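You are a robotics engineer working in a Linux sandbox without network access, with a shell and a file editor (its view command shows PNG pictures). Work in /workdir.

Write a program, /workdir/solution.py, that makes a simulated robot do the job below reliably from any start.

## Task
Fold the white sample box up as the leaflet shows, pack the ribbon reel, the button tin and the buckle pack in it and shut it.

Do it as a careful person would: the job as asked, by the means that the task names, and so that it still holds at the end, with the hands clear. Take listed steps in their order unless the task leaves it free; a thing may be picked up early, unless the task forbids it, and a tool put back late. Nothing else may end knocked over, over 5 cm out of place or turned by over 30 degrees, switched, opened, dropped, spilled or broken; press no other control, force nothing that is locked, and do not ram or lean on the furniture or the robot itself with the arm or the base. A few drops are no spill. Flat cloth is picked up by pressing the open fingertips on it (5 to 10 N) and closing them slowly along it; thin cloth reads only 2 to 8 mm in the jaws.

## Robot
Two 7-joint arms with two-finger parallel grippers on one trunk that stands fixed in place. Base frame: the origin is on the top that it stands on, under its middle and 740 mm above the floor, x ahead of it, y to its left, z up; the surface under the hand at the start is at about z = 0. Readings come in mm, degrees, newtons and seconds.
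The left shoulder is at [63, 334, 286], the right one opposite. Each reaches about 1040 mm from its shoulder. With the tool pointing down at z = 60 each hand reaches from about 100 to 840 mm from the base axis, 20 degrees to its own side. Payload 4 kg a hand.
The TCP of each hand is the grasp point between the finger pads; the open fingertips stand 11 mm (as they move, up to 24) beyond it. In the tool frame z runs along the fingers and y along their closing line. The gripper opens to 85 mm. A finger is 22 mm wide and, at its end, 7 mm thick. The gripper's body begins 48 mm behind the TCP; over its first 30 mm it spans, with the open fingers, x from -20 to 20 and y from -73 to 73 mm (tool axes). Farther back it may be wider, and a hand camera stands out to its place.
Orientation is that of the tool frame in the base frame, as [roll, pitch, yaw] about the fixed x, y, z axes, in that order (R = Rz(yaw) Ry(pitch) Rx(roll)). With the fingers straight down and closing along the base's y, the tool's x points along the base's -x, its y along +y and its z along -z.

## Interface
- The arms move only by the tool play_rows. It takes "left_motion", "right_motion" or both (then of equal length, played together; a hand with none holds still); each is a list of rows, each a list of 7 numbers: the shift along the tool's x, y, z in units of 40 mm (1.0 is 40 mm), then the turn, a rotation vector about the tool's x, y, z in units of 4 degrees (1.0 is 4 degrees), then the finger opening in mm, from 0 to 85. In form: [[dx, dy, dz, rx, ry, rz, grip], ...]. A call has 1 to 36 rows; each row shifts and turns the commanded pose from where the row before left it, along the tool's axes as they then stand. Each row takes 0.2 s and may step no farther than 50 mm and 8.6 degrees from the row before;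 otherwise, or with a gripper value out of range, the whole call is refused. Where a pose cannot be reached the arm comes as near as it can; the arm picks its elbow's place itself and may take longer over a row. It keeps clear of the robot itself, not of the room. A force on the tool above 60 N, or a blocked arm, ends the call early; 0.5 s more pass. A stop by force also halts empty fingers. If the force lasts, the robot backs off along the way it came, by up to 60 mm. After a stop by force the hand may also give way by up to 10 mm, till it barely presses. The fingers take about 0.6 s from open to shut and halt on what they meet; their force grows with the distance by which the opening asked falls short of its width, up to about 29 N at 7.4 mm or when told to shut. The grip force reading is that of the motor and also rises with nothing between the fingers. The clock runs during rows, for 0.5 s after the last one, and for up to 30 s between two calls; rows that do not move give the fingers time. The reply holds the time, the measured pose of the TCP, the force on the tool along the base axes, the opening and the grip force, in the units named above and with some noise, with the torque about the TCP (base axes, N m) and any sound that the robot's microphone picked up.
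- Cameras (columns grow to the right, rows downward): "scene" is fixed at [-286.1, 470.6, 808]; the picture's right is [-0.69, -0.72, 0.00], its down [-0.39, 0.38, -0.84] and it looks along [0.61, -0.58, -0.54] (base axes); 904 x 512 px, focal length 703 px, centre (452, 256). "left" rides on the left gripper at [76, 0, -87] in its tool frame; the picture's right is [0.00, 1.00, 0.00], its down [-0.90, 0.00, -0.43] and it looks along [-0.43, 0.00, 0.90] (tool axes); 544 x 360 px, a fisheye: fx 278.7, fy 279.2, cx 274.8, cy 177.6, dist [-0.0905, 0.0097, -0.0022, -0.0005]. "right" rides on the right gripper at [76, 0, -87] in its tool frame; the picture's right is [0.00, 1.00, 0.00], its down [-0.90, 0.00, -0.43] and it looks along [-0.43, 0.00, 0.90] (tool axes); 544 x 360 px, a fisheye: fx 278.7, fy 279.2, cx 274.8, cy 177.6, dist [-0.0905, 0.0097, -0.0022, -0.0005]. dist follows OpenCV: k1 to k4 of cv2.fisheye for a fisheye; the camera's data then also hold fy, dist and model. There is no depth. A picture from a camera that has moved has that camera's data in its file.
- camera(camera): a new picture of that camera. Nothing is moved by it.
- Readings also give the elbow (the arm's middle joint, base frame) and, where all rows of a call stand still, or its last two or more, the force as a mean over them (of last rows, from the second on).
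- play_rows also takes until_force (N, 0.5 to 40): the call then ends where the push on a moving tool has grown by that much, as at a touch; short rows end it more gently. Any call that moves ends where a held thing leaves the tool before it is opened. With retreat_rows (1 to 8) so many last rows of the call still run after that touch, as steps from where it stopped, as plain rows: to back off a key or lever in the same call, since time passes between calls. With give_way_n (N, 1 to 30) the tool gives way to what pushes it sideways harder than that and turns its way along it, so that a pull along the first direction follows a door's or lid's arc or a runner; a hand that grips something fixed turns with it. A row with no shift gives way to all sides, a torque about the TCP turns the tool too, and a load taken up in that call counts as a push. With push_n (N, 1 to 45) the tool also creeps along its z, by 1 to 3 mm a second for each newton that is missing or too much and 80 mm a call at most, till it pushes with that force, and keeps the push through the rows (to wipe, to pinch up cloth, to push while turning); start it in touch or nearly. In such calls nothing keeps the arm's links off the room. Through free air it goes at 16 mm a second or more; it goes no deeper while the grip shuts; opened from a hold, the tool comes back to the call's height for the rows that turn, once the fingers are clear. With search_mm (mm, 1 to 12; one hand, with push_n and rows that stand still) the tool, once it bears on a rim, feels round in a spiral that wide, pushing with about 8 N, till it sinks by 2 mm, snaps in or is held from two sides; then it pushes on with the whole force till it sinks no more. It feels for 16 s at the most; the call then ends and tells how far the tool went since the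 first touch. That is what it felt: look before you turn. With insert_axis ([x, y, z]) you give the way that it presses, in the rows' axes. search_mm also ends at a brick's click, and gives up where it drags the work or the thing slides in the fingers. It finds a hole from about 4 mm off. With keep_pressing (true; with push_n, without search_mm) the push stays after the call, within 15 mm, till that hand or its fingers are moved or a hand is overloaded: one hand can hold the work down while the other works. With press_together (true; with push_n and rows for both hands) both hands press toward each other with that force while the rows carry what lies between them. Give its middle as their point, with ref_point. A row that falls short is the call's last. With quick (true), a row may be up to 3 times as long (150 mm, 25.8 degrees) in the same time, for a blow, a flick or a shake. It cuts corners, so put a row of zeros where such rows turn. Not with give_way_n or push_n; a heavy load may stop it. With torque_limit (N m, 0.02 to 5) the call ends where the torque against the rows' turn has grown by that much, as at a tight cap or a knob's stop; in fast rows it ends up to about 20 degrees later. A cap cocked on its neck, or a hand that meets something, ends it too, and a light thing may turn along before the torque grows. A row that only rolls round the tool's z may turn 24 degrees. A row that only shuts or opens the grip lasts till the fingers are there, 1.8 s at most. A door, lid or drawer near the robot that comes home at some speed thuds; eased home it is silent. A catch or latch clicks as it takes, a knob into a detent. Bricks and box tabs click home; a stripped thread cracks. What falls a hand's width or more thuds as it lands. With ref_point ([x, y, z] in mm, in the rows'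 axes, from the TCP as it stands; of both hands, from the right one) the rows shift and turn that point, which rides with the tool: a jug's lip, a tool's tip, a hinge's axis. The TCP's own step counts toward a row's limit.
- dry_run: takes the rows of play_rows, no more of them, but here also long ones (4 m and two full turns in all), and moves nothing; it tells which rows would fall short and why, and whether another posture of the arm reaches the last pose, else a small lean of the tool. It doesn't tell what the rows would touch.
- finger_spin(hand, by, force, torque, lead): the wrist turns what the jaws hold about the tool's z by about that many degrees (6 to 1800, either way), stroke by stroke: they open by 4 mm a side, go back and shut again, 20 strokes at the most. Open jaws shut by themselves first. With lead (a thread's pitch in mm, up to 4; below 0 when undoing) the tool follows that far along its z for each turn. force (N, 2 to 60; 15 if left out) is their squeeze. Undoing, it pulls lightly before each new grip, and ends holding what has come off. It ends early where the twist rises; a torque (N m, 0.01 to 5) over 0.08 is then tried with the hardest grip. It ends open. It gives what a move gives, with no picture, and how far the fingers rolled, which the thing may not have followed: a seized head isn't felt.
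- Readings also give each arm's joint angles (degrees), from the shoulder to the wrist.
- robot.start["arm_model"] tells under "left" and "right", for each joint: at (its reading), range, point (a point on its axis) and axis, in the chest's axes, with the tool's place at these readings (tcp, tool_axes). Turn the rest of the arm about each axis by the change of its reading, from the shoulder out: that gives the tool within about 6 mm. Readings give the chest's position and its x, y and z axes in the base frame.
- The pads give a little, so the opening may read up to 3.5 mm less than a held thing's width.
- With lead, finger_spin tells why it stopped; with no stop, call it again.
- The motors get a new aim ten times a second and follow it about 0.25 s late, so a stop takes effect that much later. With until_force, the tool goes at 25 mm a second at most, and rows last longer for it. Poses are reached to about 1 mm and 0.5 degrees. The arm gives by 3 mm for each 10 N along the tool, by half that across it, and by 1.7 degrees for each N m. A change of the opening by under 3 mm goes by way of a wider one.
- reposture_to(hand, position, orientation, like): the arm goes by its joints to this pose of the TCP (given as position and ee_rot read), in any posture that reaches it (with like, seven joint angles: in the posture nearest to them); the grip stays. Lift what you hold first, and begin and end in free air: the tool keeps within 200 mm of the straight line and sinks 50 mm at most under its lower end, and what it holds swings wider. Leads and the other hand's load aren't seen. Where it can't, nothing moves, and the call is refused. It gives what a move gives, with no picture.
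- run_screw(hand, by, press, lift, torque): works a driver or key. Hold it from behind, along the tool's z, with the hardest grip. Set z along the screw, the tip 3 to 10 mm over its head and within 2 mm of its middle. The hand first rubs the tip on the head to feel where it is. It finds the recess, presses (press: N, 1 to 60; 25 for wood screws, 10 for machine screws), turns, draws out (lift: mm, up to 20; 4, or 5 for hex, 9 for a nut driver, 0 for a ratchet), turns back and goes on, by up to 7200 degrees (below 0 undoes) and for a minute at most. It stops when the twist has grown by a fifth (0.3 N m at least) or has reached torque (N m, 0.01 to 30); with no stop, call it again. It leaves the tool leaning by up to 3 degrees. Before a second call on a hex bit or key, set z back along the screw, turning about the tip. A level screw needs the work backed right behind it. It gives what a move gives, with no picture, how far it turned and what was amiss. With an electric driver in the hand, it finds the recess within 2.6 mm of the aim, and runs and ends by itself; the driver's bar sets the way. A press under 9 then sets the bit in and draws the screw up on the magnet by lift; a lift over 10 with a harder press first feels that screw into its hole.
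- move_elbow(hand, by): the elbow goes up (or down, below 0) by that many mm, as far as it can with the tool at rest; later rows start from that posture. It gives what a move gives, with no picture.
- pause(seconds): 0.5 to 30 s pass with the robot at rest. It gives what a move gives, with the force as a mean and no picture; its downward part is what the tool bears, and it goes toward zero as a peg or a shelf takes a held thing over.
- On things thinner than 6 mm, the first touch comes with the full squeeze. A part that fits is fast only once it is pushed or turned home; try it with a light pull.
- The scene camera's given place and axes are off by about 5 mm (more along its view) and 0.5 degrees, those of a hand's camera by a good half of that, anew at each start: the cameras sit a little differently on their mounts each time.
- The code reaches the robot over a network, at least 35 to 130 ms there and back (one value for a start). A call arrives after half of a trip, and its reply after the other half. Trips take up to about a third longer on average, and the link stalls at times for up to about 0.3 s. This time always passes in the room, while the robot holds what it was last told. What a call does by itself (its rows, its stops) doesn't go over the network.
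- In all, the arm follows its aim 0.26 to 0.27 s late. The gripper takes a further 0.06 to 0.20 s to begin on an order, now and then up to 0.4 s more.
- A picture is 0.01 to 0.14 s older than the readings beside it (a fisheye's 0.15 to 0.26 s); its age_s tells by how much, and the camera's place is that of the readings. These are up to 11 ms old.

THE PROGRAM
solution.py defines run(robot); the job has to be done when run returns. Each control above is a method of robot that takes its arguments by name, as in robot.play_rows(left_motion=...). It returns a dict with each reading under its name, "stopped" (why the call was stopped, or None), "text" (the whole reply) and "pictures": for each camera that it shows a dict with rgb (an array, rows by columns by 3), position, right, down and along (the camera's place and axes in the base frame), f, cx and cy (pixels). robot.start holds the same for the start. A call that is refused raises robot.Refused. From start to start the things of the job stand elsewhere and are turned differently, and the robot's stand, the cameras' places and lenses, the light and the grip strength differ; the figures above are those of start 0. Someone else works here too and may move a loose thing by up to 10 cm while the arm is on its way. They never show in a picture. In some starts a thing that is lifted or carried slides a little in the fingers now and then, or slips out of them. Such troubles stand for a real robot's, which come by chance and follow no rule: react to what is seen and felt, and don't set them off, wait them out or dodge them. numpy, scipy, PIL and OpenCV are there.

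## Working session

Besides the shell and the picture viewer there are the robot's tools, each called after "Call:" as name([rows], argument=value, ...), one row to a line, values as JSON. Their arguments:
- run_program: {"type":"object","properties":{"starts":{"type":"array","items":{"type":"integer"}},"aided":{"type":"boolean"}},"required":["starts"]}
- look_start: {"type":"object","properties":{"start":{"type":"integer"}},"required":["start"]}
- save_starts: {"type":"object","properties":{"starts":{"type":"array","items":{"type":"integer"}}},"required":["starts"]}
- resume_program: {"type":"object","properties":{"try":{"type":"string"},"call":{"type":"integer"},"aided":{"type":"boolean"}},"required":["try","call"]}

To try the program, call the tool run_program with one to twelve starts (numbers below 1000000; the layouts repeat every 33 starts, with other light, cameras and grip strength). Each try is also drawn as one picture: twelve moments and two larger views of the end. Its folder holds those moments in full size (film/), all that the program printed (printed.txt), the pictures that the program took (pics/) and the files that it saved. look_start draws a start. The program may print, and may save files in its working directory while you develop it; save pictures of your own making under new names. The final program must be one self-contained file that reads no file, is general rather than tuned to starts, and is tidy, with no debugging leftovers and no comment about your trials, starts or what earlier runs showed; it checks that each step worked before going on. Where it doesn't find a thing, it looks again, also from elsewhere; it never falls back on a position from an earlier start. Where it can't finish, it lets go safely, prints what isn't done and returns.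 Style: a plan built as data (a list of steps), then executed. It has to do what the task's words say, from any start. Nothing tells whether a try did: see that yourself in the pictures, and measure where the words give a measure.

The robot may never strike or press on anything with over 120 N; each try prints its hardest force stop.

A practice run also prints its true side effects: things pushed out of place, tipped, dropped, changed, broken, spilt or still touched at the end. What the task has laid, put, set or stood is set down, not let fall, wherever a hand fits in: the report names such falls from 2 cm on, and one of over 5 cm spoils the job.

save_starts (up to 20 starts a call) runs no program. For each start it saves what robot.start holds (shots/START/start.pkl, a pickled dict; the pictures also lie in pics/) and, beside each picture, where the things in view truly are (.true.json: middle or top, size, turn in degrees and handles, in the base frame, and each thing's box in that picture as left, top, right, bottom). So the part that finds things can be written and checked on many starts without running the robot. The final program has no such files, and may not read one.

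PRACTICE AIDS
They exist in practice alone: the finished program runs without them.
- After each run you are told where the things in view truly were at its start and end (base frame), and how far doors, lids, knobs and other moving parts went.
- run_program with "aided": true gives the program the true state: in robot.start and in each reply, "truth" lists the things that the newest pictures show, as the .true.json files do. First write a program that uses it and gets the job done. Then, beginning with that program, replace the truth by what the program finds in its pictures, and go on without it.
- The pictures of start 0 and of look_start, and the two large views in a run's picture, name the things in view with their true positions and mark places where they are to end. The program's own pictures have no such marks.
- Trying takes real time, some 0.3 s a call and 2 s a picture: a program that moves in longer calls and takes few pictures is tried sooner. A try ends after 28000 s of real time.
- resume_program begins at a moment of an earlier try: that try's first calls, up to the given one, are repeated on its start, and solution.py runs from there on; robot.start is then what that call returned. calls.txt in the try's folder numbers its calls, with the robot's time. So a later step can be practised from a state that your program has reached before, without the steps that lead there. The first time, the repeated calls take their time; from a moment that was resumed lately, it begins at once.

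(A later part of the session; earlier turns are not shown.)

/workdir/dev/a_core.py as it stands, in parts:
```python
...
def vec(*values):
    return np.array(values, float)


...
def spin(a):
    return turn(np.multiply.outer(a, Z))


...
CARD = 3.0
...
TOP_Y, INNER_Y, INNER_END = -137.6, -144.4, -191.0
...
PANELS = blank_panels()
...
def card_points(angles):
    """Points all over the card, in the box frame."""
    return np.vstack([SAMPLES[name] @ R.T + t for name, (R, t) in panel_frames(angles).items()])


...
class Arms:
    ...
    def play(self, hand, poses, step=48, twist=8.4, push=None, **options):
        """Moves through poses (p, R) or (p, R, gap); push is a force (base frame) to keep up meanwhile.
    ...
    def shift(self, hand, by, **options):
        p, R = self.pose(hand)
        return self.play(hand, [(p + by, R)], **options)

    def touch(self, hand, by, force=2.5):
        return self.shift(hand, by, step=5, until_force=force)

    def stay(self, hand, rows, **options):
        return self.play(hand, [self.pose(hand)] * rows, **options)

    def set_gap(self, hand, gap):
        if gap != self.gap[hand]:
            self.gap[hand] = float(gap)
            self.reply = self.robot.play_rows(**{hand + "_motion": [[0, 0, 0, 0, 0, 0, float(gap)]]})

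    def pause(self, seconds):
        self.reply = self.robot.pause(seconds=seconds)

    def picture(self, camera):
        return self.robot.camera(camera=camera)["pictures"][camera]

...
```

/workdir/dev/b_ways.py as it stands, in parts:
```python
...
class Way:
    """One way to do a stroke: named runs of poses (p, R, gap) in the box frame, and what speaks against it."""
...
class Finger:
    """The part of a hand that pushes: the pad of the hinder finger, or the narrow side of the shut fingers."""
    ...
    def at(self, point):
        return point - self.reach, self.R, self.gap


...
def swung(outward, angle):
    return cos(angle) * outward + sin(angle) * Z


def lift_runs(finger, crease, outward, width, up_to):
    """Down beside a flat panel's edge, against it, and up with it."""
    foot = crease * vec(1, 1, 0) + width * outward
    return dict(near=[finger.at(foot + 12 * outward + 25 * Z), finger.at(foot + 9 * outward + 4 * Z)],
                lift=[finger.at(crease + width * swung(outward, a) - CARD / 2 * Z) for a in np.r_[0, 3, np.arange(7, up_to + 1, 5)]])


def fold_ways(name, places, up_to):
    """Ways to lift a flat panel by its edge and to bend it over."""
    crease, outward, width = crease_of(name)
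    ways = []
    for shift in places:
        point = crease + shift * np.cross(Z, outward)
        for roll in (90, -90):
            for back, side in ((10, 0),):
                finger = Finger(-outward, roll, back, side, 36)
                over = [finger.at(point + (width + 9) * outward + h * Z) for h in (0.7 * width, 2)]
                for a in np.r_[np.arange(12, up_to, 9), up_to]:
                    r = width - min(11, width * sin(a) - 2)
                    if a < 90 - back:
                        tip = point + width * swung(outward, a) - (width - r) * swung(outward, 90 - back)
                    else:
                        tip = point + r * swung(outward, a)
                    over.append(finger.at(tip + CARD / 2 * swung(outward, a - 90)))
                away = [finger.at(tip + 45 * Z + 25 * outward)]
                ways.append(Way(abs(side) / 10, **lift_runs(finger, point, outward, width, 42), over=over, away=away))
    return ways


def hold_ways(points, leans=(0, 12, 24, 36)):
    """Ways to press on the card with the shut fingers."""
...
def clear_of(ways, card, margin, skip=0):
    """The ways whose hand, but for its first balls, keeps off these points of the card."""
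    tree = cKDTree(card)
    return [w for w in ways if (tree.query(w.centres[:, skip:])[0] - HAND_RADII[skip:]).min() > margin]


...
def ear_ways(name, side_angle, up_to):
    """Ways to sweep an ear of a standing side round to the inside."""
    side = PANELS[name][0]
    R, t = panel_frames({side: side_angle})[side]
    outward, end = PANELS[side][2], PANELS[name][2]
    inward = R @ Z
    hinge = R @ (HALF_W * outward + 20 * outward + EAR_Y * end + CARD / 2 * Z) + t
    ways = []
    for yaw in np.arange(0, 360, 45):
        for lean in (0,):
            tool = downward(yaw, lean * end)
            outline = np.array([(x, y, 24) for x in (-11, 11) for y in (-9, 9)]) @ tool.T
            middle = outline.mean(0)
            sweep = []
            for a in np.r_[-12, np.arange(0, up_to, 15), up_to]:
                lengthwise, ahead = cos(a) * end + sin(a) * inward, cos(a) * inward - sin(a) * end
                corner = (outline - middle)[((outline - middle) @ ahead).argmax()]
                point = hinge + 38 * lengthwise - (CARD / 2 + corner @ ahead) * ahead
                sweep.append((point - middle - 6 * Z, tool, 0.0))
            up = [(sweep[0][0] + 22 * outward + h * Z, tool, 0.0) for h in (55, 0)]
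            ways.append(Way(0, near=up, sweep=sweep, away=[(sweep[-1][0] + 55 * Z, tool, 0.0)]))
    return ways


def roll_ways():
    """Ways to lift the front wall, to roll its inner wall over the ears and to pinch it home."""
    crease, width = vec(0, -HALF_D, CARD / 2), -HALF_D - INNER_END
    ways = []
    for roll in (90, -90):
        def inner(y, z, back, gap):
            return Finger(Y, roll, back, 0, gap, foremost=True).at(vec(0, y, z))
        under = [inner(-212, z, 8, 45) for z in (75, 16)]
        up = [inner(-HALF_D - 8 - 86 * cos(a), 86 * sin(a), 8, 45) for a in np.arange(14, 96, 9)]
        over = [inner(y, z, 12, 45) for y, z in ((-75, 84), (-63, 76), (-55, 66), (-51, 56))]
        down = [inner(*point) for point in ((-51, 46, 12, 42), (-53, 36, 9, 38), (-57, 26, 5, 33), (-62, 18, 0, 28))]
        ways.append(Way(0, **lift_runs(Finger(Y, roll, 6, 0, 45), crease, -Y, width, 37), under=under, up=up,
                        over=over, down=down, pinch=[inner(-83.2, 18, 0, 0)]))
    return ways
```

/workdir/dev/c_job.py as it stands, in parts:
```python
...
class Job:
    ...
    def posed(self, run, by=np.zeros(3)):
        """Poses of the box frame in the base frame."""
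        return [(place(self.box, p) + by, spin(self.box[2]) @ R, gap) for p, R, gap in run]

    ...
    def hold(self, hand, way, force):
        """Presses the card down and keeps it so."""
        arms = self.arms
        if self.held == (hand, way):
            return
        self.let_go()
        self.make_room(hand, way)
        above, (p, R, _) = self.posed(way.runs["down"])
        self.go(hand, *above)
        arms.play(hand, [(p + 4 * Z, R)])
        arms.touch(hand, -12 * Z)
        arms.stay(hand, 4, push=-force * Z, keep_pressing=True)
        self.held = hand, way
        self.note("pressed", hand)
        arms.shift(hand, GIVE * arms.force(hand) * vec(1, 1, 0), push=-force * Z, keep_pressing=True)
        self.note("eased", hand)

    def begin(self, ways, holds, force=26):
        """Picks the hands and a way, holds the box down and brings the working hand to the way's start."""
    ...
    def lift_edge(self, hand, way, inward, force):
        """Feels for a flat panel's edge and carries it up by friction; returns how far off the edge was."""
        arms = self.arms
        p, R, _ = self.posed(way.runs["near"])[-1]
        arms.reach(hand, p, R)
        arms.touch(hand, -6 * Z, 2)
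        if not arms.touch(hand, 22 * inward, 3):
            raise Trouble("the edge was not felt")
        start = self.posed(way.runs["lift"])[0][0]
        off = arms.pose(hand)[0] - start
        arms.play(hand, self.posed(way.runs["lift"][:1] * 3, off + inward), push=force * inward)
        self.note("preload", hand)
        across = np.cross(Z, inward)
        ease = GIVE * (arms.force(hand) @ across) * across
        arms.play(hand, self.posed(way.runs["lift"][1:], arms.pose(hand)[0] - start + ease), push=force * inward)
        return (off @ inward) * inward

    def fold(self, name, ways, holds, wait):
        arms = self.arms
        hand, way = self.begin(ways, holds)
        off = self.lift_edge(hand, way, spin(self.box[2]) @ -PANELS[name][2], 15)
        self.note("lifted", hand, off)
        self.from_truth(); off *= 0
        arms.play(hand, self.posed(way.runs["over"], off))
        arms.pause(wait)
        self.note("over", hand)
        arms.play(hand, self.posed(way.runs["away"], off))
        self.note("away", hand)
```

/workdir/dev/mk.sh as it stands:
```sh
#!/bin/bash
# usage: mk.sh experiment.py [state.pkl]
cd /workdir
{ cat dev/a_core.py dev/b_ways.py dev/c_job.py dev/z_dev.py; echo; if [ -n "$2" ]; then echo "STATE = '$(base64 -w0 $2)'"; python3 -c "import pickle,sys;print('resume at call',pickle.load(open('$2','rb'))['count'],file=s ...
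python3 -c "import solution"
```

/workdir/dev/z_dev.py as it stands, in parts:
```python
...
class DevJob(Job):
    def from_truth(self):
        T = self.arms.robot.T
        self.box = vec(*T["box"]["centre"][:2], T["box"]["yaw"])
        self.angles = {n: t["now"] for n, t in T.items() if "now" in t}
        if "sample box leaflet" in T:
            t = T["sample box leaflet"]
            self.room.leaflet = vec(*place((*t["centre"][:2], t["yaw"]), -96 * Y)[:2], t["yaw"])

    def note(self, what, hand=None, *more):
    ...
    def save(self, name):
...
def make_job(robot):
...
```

```bash
cd /workdir; python3 - <<'EOF'
s=open('dev/b_ways.py').read()
i=s.index("def roll_ways")
s=s[:i]+'''def roll_ways():
    """Ways to lift the front wall, to roll its inner wall over the ears and to pinch it home."""
    crease = vec(0, (TOP_Y + INNER_Y) / 2, CARD / 2)
    ways = []
    for roll in (90, -90):
        def inner(y, z, back, gap):
            return Finger(Y, roll, back, 0, gap, foremost=True).at(vec(0, y, z))
        under = [inner(-212, 45, 10, 0), inner(-208, 3, 10, 0)]
        up = [inner(y, z, 10, 0) for y, z in ((-197, 4), (-194, 20), (-188, 36), (-178, 50), (-165, 62), (-149, 73),
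                                              (-131, 81), (-112, 86))] + [inner(-94, 86, 12, 45)]
        over = [inner(y, z, 12, 45) for y, z in ((-75, 84), (-63, 76), (-55, 66), (-51, 56))]
        down = [inner(*point) for point in ((-51, 46, 12, 42), (-53, 36, 9, 38), (-57, 26, 5, 33), (-62, 18, 0, 28))]
        ways.append(Way(0, **lift_runs(Finger(Y, roll, 6, 0, 55), crease, -Y, crease[1] - INNER_END, 57), under=under,
                        up=up, over=over, down=down, pinch=[inner(-83.2, 18, 0, 0)]))
    return ways
'''
open('dev/b_ways.py','w').write(s)
EOF
cat > dev/x1.py <<'EOF'
def run(robot):
    job = make_job(robot); job.from_truth(); arms = job.arms
    card = card_points(job.angles)
    good = clear_of(hold_ways([vec(x, 50, CARD) for x in (0,)]), card[card[:, 2] > 8], 4)
    hand, way = job.begin(roll_ways(), good, 24)
    job.from_truth()
    job.lift_edge(hand, way, spin(job.box[2]) @ Y, 14)
    job.note("lifted", hand); job.from_truth()
    arms.play(hand, job.posed(way.runs["under"]))
    job.note("under", hand)
    job.extra = hand, way.runs
    job.save("under")
    for part in ("up", "over", "down", "pinch"):
        for pose in way.runs[part]:
            arms.play(hand, job.posed([pose]))
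            job.note(part, hand, arms.reply[hand + "_finger_gap"])
    arms.stay(hand, 3)
    job.note("pinched", hand, arms.reply[hand + "_finger_gap"])
    arms.set_gap(hand, 30)
    arms.shift(hand, 60 * Z)
    job.note("free", hand)
    job.save("front")
EOF
dev/mk.sh x1.py runs/020_start28/state_ears.pkl
```

```text
resume at call 74
```

Call:
resume_program(try="020_start28", call=74, aided=true)

```text
start 28: the program ran to its end; ended at 201 s after 37 calls; force stops 0; side effects: trim box is still touched; trim box inner is still touched; picture: runs/023_start28/film.png
truly, at the start (base frame, mm): white sample box middle [499.0, -244.0, 2.0], turned 6.0 degrees; ribbon reel middle [788.0, -525.0, 19.0], turned 122.0 degrees; white sample box inside top [499.0, -243.0, 3.0], turned 6.0 degrees; button tin middle [716.0, -570.0, 18.0], turned 122.0 degrees; buckle pack middle [633.0, -622.0, 18.0], turned 122.0 degrees; white sample box left lid wing middle [364.0, -35.0, 2.0], turned to 0.0 degrees (shut 90.0, open 0.0); white sample box lid middle [476.0, -26.0, 2.0], turned to -0.0 degrees (shut 90.0, open 0.0); white sample box left back ear middle [366.0, -146.0, 2.0], turned to 0.0 degrees (shut 90.0, open 0.0); white sample box lid flap middle [465.0, 76.0, 2.0], turned to 0.0 degrees (shut 90.0, open 0.0); white sample box back wall middle [487.0, -133.0, 2.0], turned to -0.0 degrees (shut 90.0, open 0.0); sample box leaflet middle [278.0, -593.0, 133.0], turned 136.0 degrees; white sample box right lid wing middle [587.0, -11.0, 2.0], turned to 0.0 degrees (shut 90.0, open 0.0); white sample box left front ear middle [389.0, -369.0, 2.0], turned to -0.0 degrees (shut 90.0, open 0.0); white sample box inner wall middle [517.0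, -413.0, 2.0], turned to -0.0 degrees (shut 90.0, open 0.0); white sample box left side middle [377.0, -257.0, 2.0], turned to -0.0 degrees (shut 90.0, open 0.0); white sample box wall top middle [514.0, -385.0, 2.0], turned to -0.0 degrees (shut 90.0, open 0.0)
truly, at the end (base frame, mm): white sample box middle [505.0, -251.0, 1.0], turned 2.0 degrees; ribbon reel middle [788.0, -525.0, 19.0], turned 122.0 degrees; white sample box inside top [505.0, -249.0, 3.0], turned 2.0 degrees; button tin middle [716.0, -570.0, 18.0], turned 122.0 degrees; buckle pack middle [633.0, -622.0, 18.0], turned 122.0 degrees; white sample box inner wall middle [508.0, -334.0, 70.0], turned to 36.7 degrees (shut 90.0, open 0.0); white sample box wall top middle [509.0, -356.0, 52.0], turned to 40.6 degrees (shut 90.0, open 0.0); white sample box back wall middle [501.0, -139.0, 2.0], turned to 0.3 degrees (shut 90.0, open 0.0); white sample box front wall middle [509.0, -347.0, 25.0], turned to 67.5 degrees (shut 90.0, open 0.0); white sample box right back ear middle [577.0, -161.0, 33.0], turned to 82.0 degrees (shut 90.0, open 0.0); white sample box left back ear middle [428.0, -165.0, 32.0], turned to 78.8 degrees (shut 90.0, open 0.0); white sample box left front ear middle [436.0, -340.0, 32.0], turned to 83.7 degrees (shut 90.0, open 0.0); white sample box right front ear middle [583.0, -335.0, 33.0], turned to 82.9 degrees (shut 90.0, open 0.0); white sample box right side middle [608.0, -247.0, 26.0], turned to 76.7 degrees (shut 90.0, open 0.0); white sample box left side middle [404.0, -255.0, 27.0], turned to 78.6 degrees (shut 90.0, open 0.0); white sample box lid middle [497.0, -32.0, 2.0], turned to -0.3 degrees (shut 90.0, open 0.0)
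truly, parts that move: white sample box left lid wing turns from 90 (shut) to 0 (open) degrees: 0 at the start, 0 to 0 on the way, 0 at the end; white sample box lid turns from 90 (shut) to 0 (open) degrees: -0 at the start, -0.3 to -0 on the way, -0.3 at the end; white sample box left back ear turns from 90 (shut) to 0 (open) degrees: 0 at the start, -0.4 to 140 on the way, 78.8 at the end; white sample box lid flap turns from 90 (shut) to 0 (open) degrees: 0 at the start, 0 to 0 on the way, 0 at the end; white sample box back wall turns from 90 (shut) to 0 (open) degrees: -0 at the start, -0 to 0.3 on the way, 0.3 at the end; white sample box right lid wing turns from 90 (shut) to 0 (open) degrees: 0 at the start, 0 to 0 on the way, -0 at the end; white sample box left front ear turns from 90 (shut) to 0 (open) degrees: -0 at the start, -0 to 121 on the way, 83.7 at the end; white sample box inner wall turns from 90 (shut) to 0 (open) degrees: -0 at the start, -0 to 61.4 on the way, 36.7 at the end
rfe=78
[98 t180] up right tcp[   0.7 -116.   110.4] F[ 1.7 -2.5  0.9] H[-2.9  4.6 22.9] 0.0 | [505.0, -251.0, 1.0] 2.0 0 lbe=79 lfe=78 inner=12 ls=70 top=42 rbe=82 rs=69 front=54 rfe=78
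[99 t182] up right tcp[  -0.7 -119.4  102.6] F[-0.7 -2.4  1.3] H[-3.1  3.8 24.3] 44.7 | [505.0, -251.0, 1.0] 2.0 0 lbe=79 lfe=80 inner=11 ls=70 top=41 rbe=82 rs=69 front=67 rfe=80
[100 t182] over right tcp[  -0.4 -102.1  100.5] F[-0.2 -1.7  2.4] H[-2.8  4.6 24. ] 44.7 | [505.0, -251.0, 1.0] 2.0 0 lbe=79 lfe=86 inner=11 ls=70 top=41 rbe=82 rs=69 front=79 rfe=86
[101 t183] over right tcp[ -0.4 -88.3  92.8] F[1.5 0.  3.6] H[-2.6  4.3 23.9] 45.6 | [505.0, -251.0, 1.0] 2.0 0 lbe=79 lfe=104 inner=12 ls=71 top=42 rbe=82 rs=70 front=91 rfe=105
[102 t184] over right tcp[  0.2 -81.7  84.3] F[ 1.  -1.2  7.7] H[-2.7  4.3 23.4] 45.6 | [505.0, -251.0, 1.0] 2.0 0 lbe=79 lfe=116 inner=14 ls=74 top=46 rbe=82 rs=74 front=96 rfe=116
[103 t185] over right tcp[  0.  -74.2  78.1] F[-3.1  2.9 18.9] H[-3.6  3.3 23.1] 47.5 | [505.0, -251.0, 1.0] 2.0 0 lbe=79 lfe=121 inner=18 ls=76 top=50 rbe=82 rs=75 front=96 rfe=122
[104 t186] down right tcp[  1.1 -80.6  58.5] F[ 1.2 -1.3  8.5] H[-2.9  4.6 23.6] 45.2 | [505.0, -251.0, 1.0] 2.0 0 lbe=79 lfe=96 inner=27 ls=83 top=66 rbe=82 rs=83 front=81 rfe=98
[105 t188] down right tcp[  1.  -76.5  56.8] F[ 1.4 -3.4  8.9] H[-3.8  3.9 23.3] 41.2 | [505.0, -251.0, 1.0] 2.0 0 lbe=79 lfe=98 inner=21 ls=82 top=53 rbe=82 rs=82 front=91 rfe=101
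[106 t189] down right tcp[  0.8 -78.4  49.6] F[ 3.3 -6.7 15. ] H[-2.8  4.4 23.5] 38.2 | [505.0, -251.0, 1.0] 2.0 0 lbe=79 lfe=98 inner=38 ls=83 top=52 rbe=82 rs=83 front=91 rfe=100
[107 t190] down right tcp[  0.5 -77.7  45.6] F[  2.4 -10.5  19.7] H[-2.7  3.3 22.4] 35.3 | [505.0, -251.0, 1.0] 2.0 0 lbe=79 lfe=96 inner=60 ls=83 top=44 rbe=82 rs=84 front=91 rfe=98
[108 t191] pinch right tcp[  0.6 -79.5  41.4] F[ 2.5 -4.9 20.3] H[-3.4  4.6 23.5] 35.3 | [505.0, -251.0, 1.0] 2.0 0 lbe=79 lfe=92 inner=61 ls=84 top=50 rbe=82 rs=84 front=89 rfe=92
[109 t192] pinched right tcp[  0.6 -79.5  41.3] F[ 2.3 -5.4 20.2] H[-3.1  5.  22.5] 35.3 | [505.0, -251.0, 1.0] 2.0 0 lbe=79 lfe=92 inner=60 ls=84 top=52 rbe=82 rs=84 front=89 rfe=92
   STOP 111 stopped in row 2 (right hand): the held thing left the tool; the commanded pose is now the measured one
[111 t201] free right tcp[ -2.7 -78.5  89.6] F[ 0.6 -1.7  2. ] H[-2.6  4.4 23.6] | [505.0, -251.0, 1.0] 2.0 0 lbe=79 lfe=84 inner=37 ls=79 top=41 rbe=82 rs=77 front=68 rfe=83
=== saved front at call 111
```

```bash
cd /workdir; grep -v -e pressed -e eased $(ls -d runs/* | tail -1)/printed.txt | head -12 | sed 's/H\[[^]]*\]//'
```

```text
[88 t169] preload right tcp[   0.8 -166.9   23.7] F[ -0.6 -12.1  -0.3]  | [504.0, -251.0, 1.0] 2.0 0 lbe=79 lfe=78 ls=70 rbe=82 rs=69 rfe=78
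[89 t172] lifted right tcp[   0.8 -143.    68. ] F[-1.2 -7.7  5.2]  | [505.0, -251.0, 1.0] 2.0 0 lbe=79 lfe=78 inner=16 ls=70 top=41 rbe=82 rs=69 rfe=78
[90 t174] under right tcp[   0.3 -206.9   24.4] F[ 0.3  0.3 -0.5]  | [505.0, -251.0, 1.0] 2.0 0 lbe=79 lfe=78 ls=70 top=15 rbe=82 rs=69 rfe=78
=== saved under at call 90
[91 t174] up right tcp[  -0.3 -204.5   27.1] F[-2.6 -4.9  1.3]  0.0 | [505.0, -251.0, 1.0] 2.0 0 lbe=79 lfe=78 inner=2 ls=70 top=17 rbe=82 rs=69 rfe=78
[92 t175] up right tcp[   0.7 -197.2   44. ] F[ 0.2 -4.2  1. ]  0.0 | [505.0, -251.0, 1.0] 2.0 0 lbe=79 lfe=78 inner=7 ls=70 top=28 rbe=82 rs=69 front=2 rfe=78
[93 t176] up right tcp[  -0.  -190.5   59.7] F[ 0.1 -3.2  0. ]  0.0 | [505.0, -251.0, 1.0] 2.0 0 lbe=79 lfe=78 inner=8 ls=70 top=29 rbe=82 rs=69 front=10 rfe=78
[94 t177] up right tcp[  -0.2 -182.4   73.6] F[-0.6 -1.4 -0.2]  0.0 | [505.0, -251.0, 1.0] 2.0 0 lbe=79 lfe=78 inner=9 ls=70 top=32 rbe=82 rs=69 front=15 rfe=78
[95 t178] up right tcp[  -0.  -169.5   85.3] F[ 1.5 -3.2  0.1]  0.0 | [505.0, -251.0, 1.0] 2.0 0 lbe=79 lfe=78 inner=11 ls=70 top=37 rbe=82 rs=69 front=22 rfe=78
[96 t179] up right tcp[  -0.5 -152.4   97. ] F[ 1.3 -3.   1.3]  0.0 | [505.0, -251.0, 1.0] 2.0 0 lbe=79 lfe=78 inner=13 ls=70 top=40 rbe=82 rs=69 front=32 rfe=78
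[97 t180] up right tcp[   1.4 -135.2  104.3] F[-1.  -2.8  1.6]  0.0 | [505.0, -251.0, 1.0] 2.0 0 lbe=79 lfe=78 inner=13 ls=70 top=43 rbe=82 rs=69 front=40 rfe=78
[98 t180] up right tcp[   0.7 -116.   110.4] F[ 1.7 -2.5  0.9]  0.0 | [505.0, -251.0, 1.0] 2.0 0 lbe=79 lfe=78 inner=12 ls=70 top=42 rbe=82 rs=69 front=54 rfe=78
```

```bash
cd /workdir; ls runs/023_start28/film runs/023_start28/pics | head -40; python3 - <<'EOF'
import cv2,glob,numpy as np
fs=sorted(glob.glob('/workdir/runs/023_start28/film/*.png'))
im=[cv2.imread(f) for f in fs[-6:]]
print(im[0].shape)
h,w=im[0].shape[:2]
im=[cv2.resize(i[int(h*.2):int(h*.75),int(w*.3):int(w*.7)],None,fx=2.2,fy=2.2,interpolation=cv2.INTER_CUBIC) for i in im]
cv2.imwrite('/workdir/pics/v.png',np.vstack([np.hstack(im[:3]),np.hstack(im[3:])]))
EOF
```

```text
runs/023_start28/film:
00_113s.png
01_120s.png
02_128s.png
03_135s.png
04_143s.png
05_151s.png
06_159s.png
07_168s.png
08_178s.png
09_188s.png
10_199s.png
11_201s.png
(400, 640, 3)ls: cannot access 'runs/023_start28/pics': No such file or directory
```

View /workdir/pics/v.png

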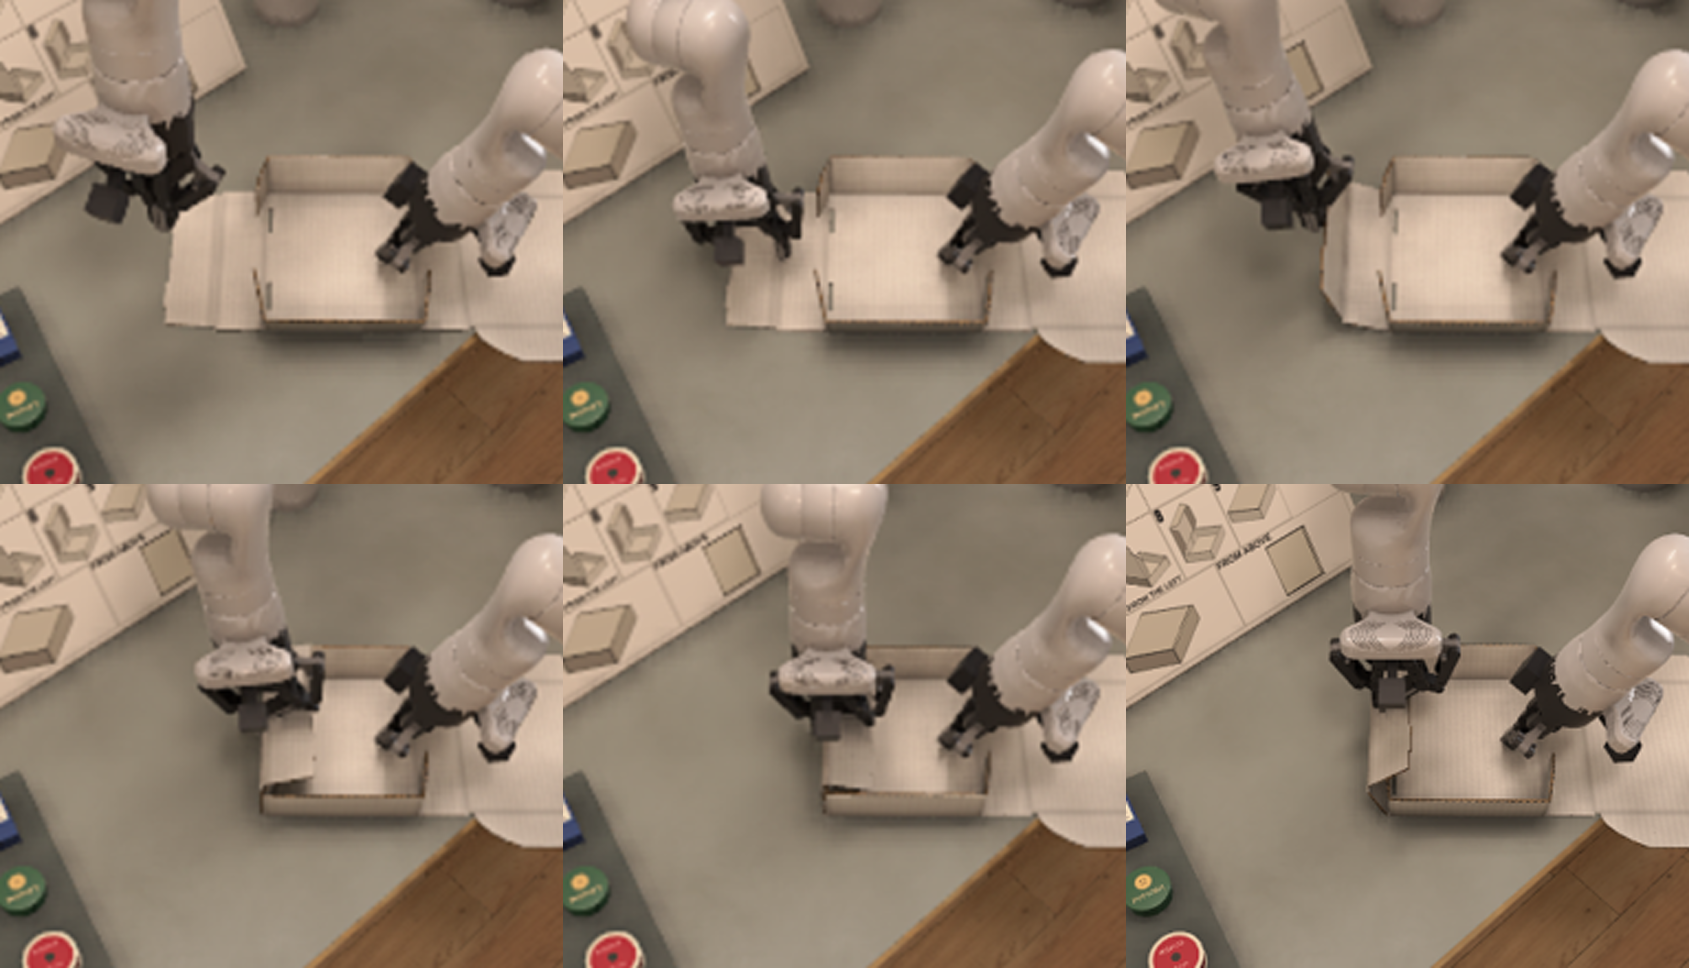

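```bash
cd /workdir; cat > dev/x2.py <<'EOF'
def run(robot):
    job = make_job(robot); job.from_truth(); arms = job.arms
    holds = hold_ways([vec(x, y, CARD) for x, y in ((0, 0), (0, 50), (0, -50), (-45, 0), (45, 0))])
    for name, forces in (("right side", (6, 9, 12, 15, 18, 22)), ("left side", (16, 16, 20))):
        ways = fold_ways(name, (0,), 135)
        card = np.vstack([card_points({**job.angles, name: a}) for a in (60, 90, 115, 140)])
        good = clear_of(holds, card[card[:, 2] > 8], 4)
        hand, way = job.begin(ways, good)
        job.from_truth()
        off = job.lift_edge(hand, way, spin(job.box[2]) @ -PANELS[name][2], 15)
        job.note("lifted", hand); job.from_truth()
        over = job.posed(way.runs["over"])
        arms.play(hand, over)
        outward = PANELS[name][2]
        for f in forces:
            arms.stay(hand, 12, push=f * (spin(job.box[2]) @ swung(outward, 245)))
            job.note(f"press {f}", hand, arms.robot.T[name]["now"])
            arms.play(hand, over[::-1][:9])
            job.note("    rest", None, arms.robot.T[name]["now"])
            arms.play(hand, over[-9:])
        arms.play(hand, over[::-1][:9])
        arms.shift(hand, 50 * Z)
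        job.from_truth()
    job.save("sides")
EOF
dev/mk.sh x2.py
```

```text
(no output)
```

Call:
run_program(starts=[28], aided=true)

```text
start 28: the program ran to its end; ended at 127 s after 60 calls; force stops 0; side effects: trim box is still touched; picture: runs/024_start28/film.png
truly, at the start (base frame, mm): white sample box middle [499.0, -244.0, 2.0], turned 6.0 degrees; ribbon reel middle [788.0, -525.0, 19.0], turned 122.0 degrees; white sample box inside top [499.0, -243.0, 3.0], turned 6.0 degrees; button tin middle [716.0, -570.0, 18.0], turned 122.0 degrees; buckle pack middle [633.0, -622.0, 18.0], turned 122.0 degrees; white sample box left lid wing middle [364.0, -35.0, 2.0], turned to 0.0 degrees (shut 90.0, open 0.0); white sample box lid middle [476.0, -26.0, 2.0], turned to -0.0 degrees (shut 90.0, open 0.0); white sample box left back ear middle [366.0, -146.0, 2.0], turned to 0.0 degrees (shut 90.0, open 0.0); white sample box lid flap middle [465.0, 76.0, 2.0], turned to 0.0 degrees (shut 90.0, open 0.0); white sample box back wall middle [487.0, -133.0, 2.0], turned to -0.0 degrees (shut 90.0, open 0.0); sample box leaflet middle [278.0, -593.0, 133.0], turned 136.0 degrees; white sample box right lid wing middle [587.0, -11.0, 2.0], turned to 0.0 degrees (shut 90.0, open 0.0); white sample box left front ear middle [389.0, -369.0, 2.0], turned to -0.0 degrees (shut 90.0, open 0.0); white sample box inner wall middle [517.0, -413.0, 2.0], turned to -0.0 degrees (shut 90.0, open 0.0); white sample box left side middle [377.0, -257.0, 2.0], turned to -0.0 degrees (shut 90.0, open 0.0); white sample box wall top middle [514.0, -385.0, 2.0], turned to -0.0 degrees (shut 90.0, open 0.0)
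truly, at the end (base frame, mm): white sample box middle [496.0, -246.0, 2.0], turned 6.0 degrees; ribbon reel middle [788.0, -525.0, 19.0], turned 122.0 degrees; white sample box inside top [496.0, -244.0, 3.0], turned 6.0 degrees; button tin middle [716.0, -570.0, 18.0], turned 122.0 degrees; buckle pack middle [633.0, -622.0, 18.0], turned 122.0 degrees; white sample box front wall middle [508.0, -358.0, 2.0], turned to 0.0 degrees (shut 90.0, open 0.0); white sample box wall top middle [511.0, -386.0, 2.0], turned to -0.0 degrees (shut 90.0, open 0.0); white sample box inner wall middle [514.0, -414.0, 2.0], turned to -0.0 degrees (shut 90.0, open 0.0); white sample box left side middle [375.0, -259.0, 2.0], turned to 0.0 degrees (shut 90.0, open 0.0); white sample box right side middle [593.0, -236.0, 27.0], turned to 89.4 degrees (shut 90.0, open 0.0); white sample box right front ear middle [620.0, -341.0, 27.0], turned to -33.9 degrees (shut 90.0, open 0.0); white sample box left front ear middle [387.0, -371.0, 2.0], turned to 0.1 degrees (shut 90.0, open 0.0); white sample box left back ear middle [363.0, -148.0, 2.0], turned to 0.2 degrees (shut 90.0, open 0.0); white sample box back wall middle [484.0, -134.0, 2.0], turned to 0.0 degrees (shut 90.0, open 0.0); white sample box right back ear middle [597.0, -128.0, 27.0], turned to -33.9 degrees (shut 90.0, open 0.0); white sample box left lid wing middle [361.0, -37.0, 2.0], turned to 0.0 degrees (shut 90.0, open 0.0)
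truly, parts that move: white sample box left lid wing turns from 90 (shut) to 0 (open) degrees: 0 at the start, 0 to 0 on the way, 0 at the end; white sample box lid turns from 90 (shut) to 0 (open) degrees: -0 at the start, -0.1 to -0 on the way, -0 at the end; white sample box left back ear turns from 90 (shut) to 0 (open) degrees: 0 at the start, 0 to 0.2 on the way, 0.2 at the end; white sample box lid flap turns from 90 (shut) to 0 (open) degrees: 0 at the start, 0 to 0 on the way, 0 at the end; white sample box back wall turns from 90 (shut) to 0 (open) degrees: -0 at the start, -0 to 0.1 on the way, 0 at the end; white sample box right lid wing turns from 90 (shut) to 0 (open) degrees: 0 at the start, 0 to 0 on the way, 0 at the end; white sample box left front ear turns from 90 (shut) to 0 (open) degrees: -0 at the start, -0 to 0.1 on the way, 0.1 at the end; white sample box inner wall turns from 90 (shut) to 0 (open) degrees: -0 at the start, -0 to -0 on the way, -0 at the end
| [497.0, -247.0, 2.0] 6.0 0 rs=134
[16 t28]     rest H[-3.3  4.7 24.9] 73.2 | [497.0, -247.0, 2.0] 6.0 0 rs=73
[18 t34] press 9 right tcp[53.5  1.7 52.8] F[ 1.2 -0.9  7.9] H[-3.6  4.  24.8] 138.5 | [497.0, -247.0, 2.0] 6.0 0 rs=138 rbe=-8 rfe=-8
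[19 t36]     rest H[-3.5  3.9 24.6] 79.0 | [497.0, -247.0, 2.0] 6.0 0 rs=79 rbe=-1 rfe=-1
[21 t42] press 12 right tcp[52.1  0.1 51. ] F[ 4.  -0.3  9.7] H[-3.2  3.7 25.9] 142.2 | [497.0, -247.0, 2.0] 6.0 0 rs=142 rbe=-16 rfe=-16
[22 t44]     rest H[-2.8  5.1 24.9] 81.7 | [497.0, -248.0, 2.0] 6.0 0 rs=82 rbe=-2 rfe=-2
[24 t49] press 15 right tcp[52.3 -0.6 47.8] F[ 5.7  0.5 12.4] H[-3.9  3.3 25.3] 145.8 | [497.0, -248.0, 1.0] 6.0 0 rs=146 rbe=-25 rfe=-25
[25 t52]     rest H[-3.6  3.8 25.1] 83.9 | [497.0, -248.0, 2.0] 6.0 0 rs=84 rbe=-9 rfe=-9
[27 t57] press 18 right tcp[52.8  0.7 44.6] F[ 7.5 -1.6 15.1] H[-3.4  3.3 24.3] 149.0 | [497.0, -248.0, 1.0] 6.0 0 rs=149 rbe=-35 rfe=-35
[28 t60]     rest H[-3.4  5.1 24.9] 86.0 | [497.0, -248.0, 2.0] 6.0 0 rs=86 rbe=-15 rfe=-15
[30 t65] press 22 right tcp[49.3 -0.1 38.6] F[ 6.7  0.3 15. ] H[-3.4  3.3 24.2] 159.9 | [497.0, -248.0, 1.0] 6.0 0 rs=160 rbe=-74 rfe=-74
[31 t68]     rest H[-2.7  3.5 25.1] 89.6 | [497.0, -248.0, 2.0] 6.0 0 rs=90 rbe=-34 rfe=-34
[39 t80] pressed right tcp[ -0.  -65.5  28.1] F[-6.  -1.4 27.1] H[-6.  -1.4 27.1] | [496.0, -246.0, 2.0] 6.0 0 rs=90 rbe=-34 rfe=-34
[40 t81] eased right tcp[ -0.  -65.5  28.1] F[-5.3 -0.4 24.6] H[-5.3 -0.4 24.6] | [496.0, -246.0, 2.0] 6.0 0 rs=90 rbe=-34 rfe=-34
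[47 t93] preload left tcp[-117.9    0.4   29.1] F[-3.1 -0.6  5. ] H[-2.8 -0.8 24.9] | [496.0, -246.0, 2.0] 6.0 0 rs=90 rbe=-34 rfe=-34
[48 t95] lifted left tcp[-53.2   2.   62.2] F[-0.7  0.3 -0.9] H[-4.1  0.2 25.4] | [496.0, -246.0, 2.0] 6.0 0 rs=90 rbe=-34 rfe=-34
[50 t103] press 16 left tcp[-39.2  -2.1  28.7] F[-4.3  4.2 13.6] H[-3.1 -0.8 24.7] 0.0 | [496.0, -246.0, 2.0] 6.0 0 rs=90 rbe=-34 rfe=-34
[51 t105]     rest H[-3.5 -0.  24.9] 0.0 | [496.0, -246.0, 2.0] 6.0 0 rs=90 rbe=-34 rfe=-34
[53 t110] press 16 left tcp[-39.5  -2.   28.5] F[-5.1  5.  14.5] H[-2.9 -0.1 23.6] 0.0 | [496.0, -246.0, 2.0] 6.0 0 rs=90 rbe=-34 rfe=-34
[54 t113]     rest H[-2.7 -0.1 24.9] 0.0 | [496.0, -246.0, 2.0] 6.0 0 rs=90 rbe=-34 rfe=-34
[56 t118] press 20 left tcp[-40.2  -1.4  28.4] F[-8.   7.5 18.1] H[-3.4  0.3 24.4] 0.0 | [496.0, -246.0, 2.0] 6.0 0 rs=90 rbe=-34 rfe=-34
[57 t121]     rest H[-2.5 -0.7 24.5] 0.0 | [496.0, -246.0, 2.0] 6.0 0 rs=90 rbe=-34 rfe=-34
=== saved sides at call 60
```

```bash
cd /workdir; grep -v -e pressed -e eased $(ls -d runs/* | tail -1)/printed.txt | head -8 | sed 's/H\[[^]]*\]//'
```

```text
[12 t16] preload right tcp[128.5  -2.3  28.7] F[11.  -1.  -0.4]  | [497.0, -247.0, 2.0] 6.0 0 rs=3
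[13 t19] lifted right tcp[107.7  -0.9  59.6] F[-0.5 -0.9  0.2]  | [497.0, -247.0, 2.0] 6.0 0 rs=16
[15 t26] press 6 right tcp[54.5 -0.8 56.2] F[ 1.  -0.4  4.8]  134.1 | [497.0, -247.0, 2.0] 6.0 0 rs=134
[16 t28]     rest  73.2 | [497.0, -247.0, 2.0] 6.0 0 rs=73
[18 t34] press 9 right tcp[53.5  1.7 52.8] F[ 1.2 -0.9  7.9]  138.5 | [497.0, -247.0, 2.0] 6.0 0 rs=138 rbe=-8 rfe=-8
[19 t36]     rest  79.0 | [497.0, -247.0, 2.0] 6.0 0 rs=79 rbe=-1 rfe=-1
[21 t42] press 12 right tcp[52.1  0.1 51. ] F[ 4.  -0.3  9.7]  142.2 | [497.0, -247.0, 2.0] 6.0 0 rs=142 rbe=-16 rfe=-16
[22 t44]     rest  81.7 | [497.0, -248.0, 2.0] 6.0 0 rs=82 rbe=-2 rfe=-2
```

```bash
cd /workdir; python3 - <<'EOF'
s=open('dev/b_ways.py').read()
s=s.replace('''                away = [finger.at(tip + 45 * Z + 25 * outward)]
                ways.append(Way(abs(side) / 10, **lift_runs(finger, point, outward, width, 42), over=over, away=away))''','''                away = over[-1:-9:-2] + [(over[-8][0] + 30 * Z + 10 * outward, *over[-8][1:])]
                lift = lift_runs(Finger(-outward, roll, 4.5, side, 60), point, outward, width, 42)
                ways.append(Way(abs(side) / 10, **lift, over=over, away=away))''')
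s=s.replace('''away=[(sweep[-1][0] + 55 * Z, tool, 0.0)]''','''away=sweep[-2:-7:-1] + [(sweep[-6][0] + 55 * Z, tool, 0.0)]''')
s=s.replace('''        up = [inner(y, z, 10, 0) for y, z in ((-197, 4), (-194, 20), (-188, 36), (-178, 50), (-165, 62), (-149, 73),
                                              (-131, 81), (-112, 86))] + [inner(-94, 86, 12, 45)]
        over = [inner(y, z, 12, 45) for y, z in ((-75, 84), (-63, 76), (-55, 66), (-51, 56))]
        down = [inner(*point) for point in ((-51, 46, 12, 42), (-53, 36, 9, 38), (-57, 26, 5, 33), (-62, 18, 0, 28))]
''','''        up = [inner(y, z, 10, 0) for y, z in ((-197, 4), (-194, 20), (-188, 36), (-178, 50), (-165, 62), (-149, 73),
                                              (-131, 81), (-112, 86))] + [inner(-94, 88, 15, 50)]
        over = [inner(y, z, 20, 50) for y, z in ((-72, 86), (-58, 78), (-49, 68), (-45, 56))]
        down = [inner(*point) for point in ((-46, 46, 18, 46), (-50, 36, 14, 41), (-56, 26, 8, 34), (-63, 18, 0, 27))]
''')
s=s.replace("Finger(Y, roll, 6, 0, 55)","Finger(Y, roll, 4.5, 0, 60)")
open('dev/b_ways.py','w').write(s)
s=open('dev/c_job.py').read()
s=s.replace('''        if not arms.touch(hand, 22 * inward, 3):''','''        self.note("table", hand)
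        if not arms.touch(hand, 22 * inward - 0.4 * Z, 3.5):''')
s=s.replace('''        start = self.posed(way.runs["lift"])[0][0]
''','''        self.note("edge", hand)
        start = self.posed(way.runs["lift"])[0][0]
''')
s=s.replace('''        arms.pause(wait)
''','''        arms.stay(hand, 18, push=18 * (spin(self.box[2]) @ swung(PANELS[name][2], 245)))
''')
s=s.replace('''        self.note("pressed", hand)
''','').replace('''        self.note("eased", hand)
''','')
open('dev/c_job.py','w').write(s)
EOF
cat > dev/x1.py <<'EOF'
def sides(job):
    holds = hold_ways([vec(x, y, CARD) for x, y in ((0, 0), (0, 50), (0, -50), (-45, 0), (45, 0))])
    for name in ("right side", "left side"):
        ways = fold_ways(name, (0, -40, 40), 142)
        card = np.vstack([card_points({**job.angles, name: a}) for a in (60, 90, 115, 150)])
        job.fold(name, ways, clear_of(holds, card[card[:, 2] > 8], 4), 3)
        job.from_truth()
    job.save("sides")


def ears(job):
    arms = job.arms
    holds = hold_ways([vec(x, y, CARD) for x, y in ((0, 0), (0, 50), (0, -50), (-45, 0), (45, 0))])
    for name in ("left front ear", "right front ear", "right back ear", "left back ear"):
        ways = ear_ways(name, job.angles[PANELS[name][0]], 148)
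        card = card_points(job.angles)
        hand, way = job.begin(ways, clear_of(holds, card[card[:, 2] > 8], 4), 12)
        job.from_truth()
        arms.play(hand, job.posed(way.runs["near"] + way.runs["sweep"]))
        arms.pause(3)
        arms.play(hand, job.posed(way.runs["away"]))
        job.note("away", hand)
        job.from_truth()
    job.save("ears")


def front(job):
    arms = job.arms
    card = card_points(job.angles)
    good = clear_of(hold_ways([vec(x, 50, CARD) for x in (0,)]), card[card[:, 2] > 8], 4)
    hand, way = job.begin(roll_ways(), good, 24)
    job.from_truth()
    job.lift_edge(hand, way, spin(job.box[2]) @ Y, 14)
    job.note("lifted", hand); job.from_truth()
    arms.play(hand, job.posed(way.runs["under"] + way.runs["up"][:-1]))
    job.note("up", hand)
    job.extra = hand, way.runs
    job.save("up")
    for part in ("up", "over", "down", "pinch"):
        for pose in way.runs[part][-1 if part == "up" else 0:]:
            arms.play(hand, job.posed([pose]))
            job.note(part, hand, arms.reply[hand + "_finger_gap"])
            arms.picture(hand)
    arms.stay(hand, 3)
    job.note("pinched", hand, arms.reply[hand + "_finger_gap"])
    arms.set_gap(hand, 30)
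    arms.shift(hand, 60 * Z)
    job.note("free", hand)
    job.save("front")


def run(robot):
    job = make_job(robot); job.from_truth()
    sides(job); ears(job); front(job)
EOF
dev/mk.sh x1.py
```

```text
(no output)
```

Call:
run_program(starts=[28], aided=true)

```text
start 28: the program ran to its end; ended at 207 s after 110 calls; force stops 1, the hardest at 75 N; side effects: trim box is still touched; trim box front is still touched; trim box inner is still touched; picture: runs/025_start28/film.png
truly, at the start (base frame, mm): white sample box middle [499.0, -244.0, 2.0], turned 6.0 degrees; ribbon reel middle [788.0, -525.0, 19.0], turned 122.0 degrees; white sample box inside top [499.0, -243.0, 3.0], turned 6.0 degrees; button tin middle [716.0, -570.0, 18.0], turned 122.0 degrees; buckle pack middle [633.0, -622.0, 18.0], turned 122.0 degrees; white sample box left lid wing middle [364.0, -35.0, 2.0], turned to 0.0 degrees (shut 90.0, open 0.0); white sample box lid middle [476.0, -26.0, 2.0], turned to -0.0 degrees (shut 90.0, open 0.0); white sample box left back ear middle [366.0, -146.0, 2.0], turned to 0.0 degrees (shut 90.0, open 0.0); white sample box lid flap middle [465.0, 76.0, 2.0], turned to 0.0 degrees (shut 90.0, open 0.0); white sample box back wall middle [487.0, -133.0, 2.0], turned to -0.0 degrees (shut 90.0, open 0.0); sample box leaflet middle [278.0, -593.0, 133.0], turned 136.0 degrees; white sample box right lid wing middle [587.0, -11.0, 2.0], turned to 0.0 degrees (shut 90.0, open 0.0); white sample box left front ear middle [389.0, -369.0, 2.0], turned to -0.0 degrees (shut 90.0, open 0.0); white sample box inner wall middle [517.0, -413.0, 2.0], turned to -0.0 degrees (shut 90.0, open 0.0); white sample box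 left side middle [377.0, -257.0, 2.0], turned to -0.0 degrees (shut 90.0, open 0.0); white sample box wall top middle [514.0, -385.0, 2.0], turned to -0.0 degrees (shut 90.0, open 0.0)
truly, at the end (base frame, mm): white sample box middle [515.0, -254.0, 16.0], turned -9.0 degrees; ribbon reel middle [788.0, -525.0, 19.0], turned 122.0 degrees; white sample box inside top [515.0, -252.0, 18.0], turned -9.0 degrees; button tin middle [716.0, -570.0, 18.0], turned 122.0 degrees; buckle pack middle [633.0, -622.0, 18.0], turned 122.0 degrees; white sample box wall top middle [502.0, -337.0, 85.0], turned to 31.9 degrees (shut 90.0, open 0.0); white sample box inner wall middle [506.0, -312.0, 79.0], turned to 80.3 degrees (shut 90.0, open 0.0); white sample box front wall middle [502.0, -339.0, 57.0], turned to 79.5 degrees (shut 90.0, open 0.0); white sample box back wall middle [532.0, -144.0, 2.0], turned to 9.9 degrees (shut 90.0, open 0.0); white sample box left back ear middle [460.0, -158.0, 28.0], turned to 89.4 degrees (shut 90.0, open 0.0); white sample box right back ear middle [598.0, -176.0, 29.0], turned to 83.0 degrees (shut 90.0, open 0.0); white sample box right front ear middle [571.0, -342.0, 58.0], turned to 88.2 degrees (shut 90.0, open 0.0); white sample box left front ear middle [435.0, -321.0, 57.0], turned to 88.6 degrees (shut 90.0, open 0.0); white sample box left side middle [419.0, -235.0, 42.0], turned to 87.5 degrees (shut 90.0, open 0.0); white sample box right side middle [613.0, -265.0, 42.0], turned to 85.8 degrees (shut 90.0, open 0.0); white sample box lid middle [549.0, -39.0, 2.0], turned to -0.0 degrees (shut 90.0, open 0.0)
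truly, parts that move: white sample box left lid wing turns from 90 (shut) to 0 (open) degrees: 0 at the start, 0 to 0.2 on the way, 0.2 at the end; white sample box lid turns from 90 (shut) to 0 (open) degrees: -0 at the start, -0.5 to -0 on the way, -0 at the end; white sample box left back ear turns from 90 (shut) to 0 (open) degrees: 0 at the start, -76.5 to 156.4 on the way, 89.4 at the end; white sample box lid flap turns from 90 (shut) to 0 (open) degrees: 0 at the start, 0 to 0 on the way, 0 at the end; white sample box back wall turns from 90 (shut) to 0 (open) degrees: -0 at the start, -0 to 9.9 on the way, 9.9 at the end; white sample box right lid wing turns from 90 (shut) to 0 (open) degrees: 0 at the start, 0 to 0 on the way, -0 at the end; white sample box left front ear turns from 90 (shut) to 0 (open) degrees: -0 at the start, -76.5 to 111.8 on the way, 88.6 at the end; white sample box inner wall turns from 90 (shut) to 0 (open) degrees: -0 at the start, -0 to 121.9 on the way, 80.3 at the end
1] up right tcp[  -0.5 -123.4  101.3] F[-1.4 -0.8  0.3] H[-3.   2.3 22.3] 49.5 | [516.0, -244.0, 1.0] -9.0 0 lbe=90 lfe=81 inner=8 ls=68 top=36 rbe=83 rs=78 front=71 rfe=84
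[90 t192] over right tcp[  -0.2 -102.9   98.7] F[ 0.7 -1.8 -0.2] H[-3.   3.3 23.1] 49.5 | [516.0, -244.0, 1.0] -9.0 0 lbe=90 lfe=92 inner=7 ls=68 top=34 rbe=83 rs=78 front=85 rfe=88
[92 t193] over right tcp[  0.2 -87.5  89.4] F[ 0.6 -2.8  3.9] H[-3.7  3.3 23.9] 50.1 | [516.0, -244.0, 1.0] -9.0 0 lbe=90 lfe=105 inner=10 ls=72 top=41 rbe=83 rs=78 front=92 rfe=100
[94 t194] over right tcp[  0.6 -79.   79.2] F[-1.6 -2.3  5.5] H[-2.3  2.6 23.1] 50.5 | [516.0, -244.0, 1.0] -9.0 0 lbe=90 lfe=110 inner=13 ls=79 top=52 rbe=83 rs=79 front=94 rfe=110
[96 t195] over right tcp[  0.6 -74.2  71.5] F[-1.5 -1.  12.6] H[-1.6  3.9 22.5] 51.0 | [516.0, -244.0, 1.0] -9.0 0 lbe=90 lfe=112 inner=27 ls=81 top=52 rbe=83 rs=80 front=93 rfe=112
[98 t196] down right tcp[  0.5 -72.3  67.5] F[-4.6  2.5 26.5] H[-2.1  2.  23.2] 49.6 | [516.0, -244.0, 1.0] -9.0 0 lbe=90 lfe=110 inner=53 ls=82 top=38 rbe=83 rs=82 front=93 rfe=111
[100 t198] down right tcp[  0.7 -72.8  67.4] F[-9.7  5.6 53.4] H[-3.1  3.2 24.7] 42.7 | [517.0, -244.0, 1.0] -9.0 0 lbe=90 lfe=106 inner=77 ls=83 top=23 rbe=83 rs=83 front=92 rfe=107
   STOP 102 stopped in row 1 (right hand): the force on the tool passed its limit at 75 N (the readings are from after the stop); the commanded pose is now the measured one
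[102 t199] down right tcp[  0.8 -68.3  63.8] F[ 0.1 -0.1  2.9] H[0.3 0.5 2.1] 43.9 | [517.0, -239.0, 2.0] -9.0 0 lbe=90 lfe=93 inner=68 ls=84 top=41 rbe=83 rs=84 front=90 rfe=93
   STOP 104 stopped in row 2 (right hand): the held thing left the tool; the commanded pose is now the measured one
[104 t201] down right tcp[  1.9 -71.5  56.7] F[ 0.7 -1.3 -0.3] H[-1.1  0.5  1.7] 29.7 | [516.0, -241.0, 3.0] -9.0 1 lbe=90 back=1 lfe=89 inner=101 ls=85 top=40 rbe=83 rs=85 front=88 rfe=89
[106 t202] pinch right tcp[  4.7 -77.9  52.3] F[-2.6  5.8 18.7] H[1.2 0.4 1.7] 22.0 | [518.0, -244.0, 2.0] -9.0 0 lbe=90 lfe=90 inner=111 ls=86 top=42 rbe=83 rs=86 front=89 rfe=90
[108 t204] pinched right tcp[  4.7 -83.2  46.9] F[ 1.  -2.5  7.9] H[-0.3  0.1  1.2] 9.4 | [518.0, -244.0, 2.0] -9.0 0 lbe=90 lfe=90 inner=122 ls=88 top=57 rbe=83 rs=88 front=91 rfe=90
[110 t207] free right tcp[  2.8 -82.1 102.5] F[-1.5 -2.  -0.8] H[-0.3  1.3  4.2] | [515.0, -254.0, 16.0] -9.0 10 lbe=89 back=10 lfe=89 inner=80 ls=88 top=32 rbe=83 rs=86 front=80 rfe=88
=== saved front at call 110
```

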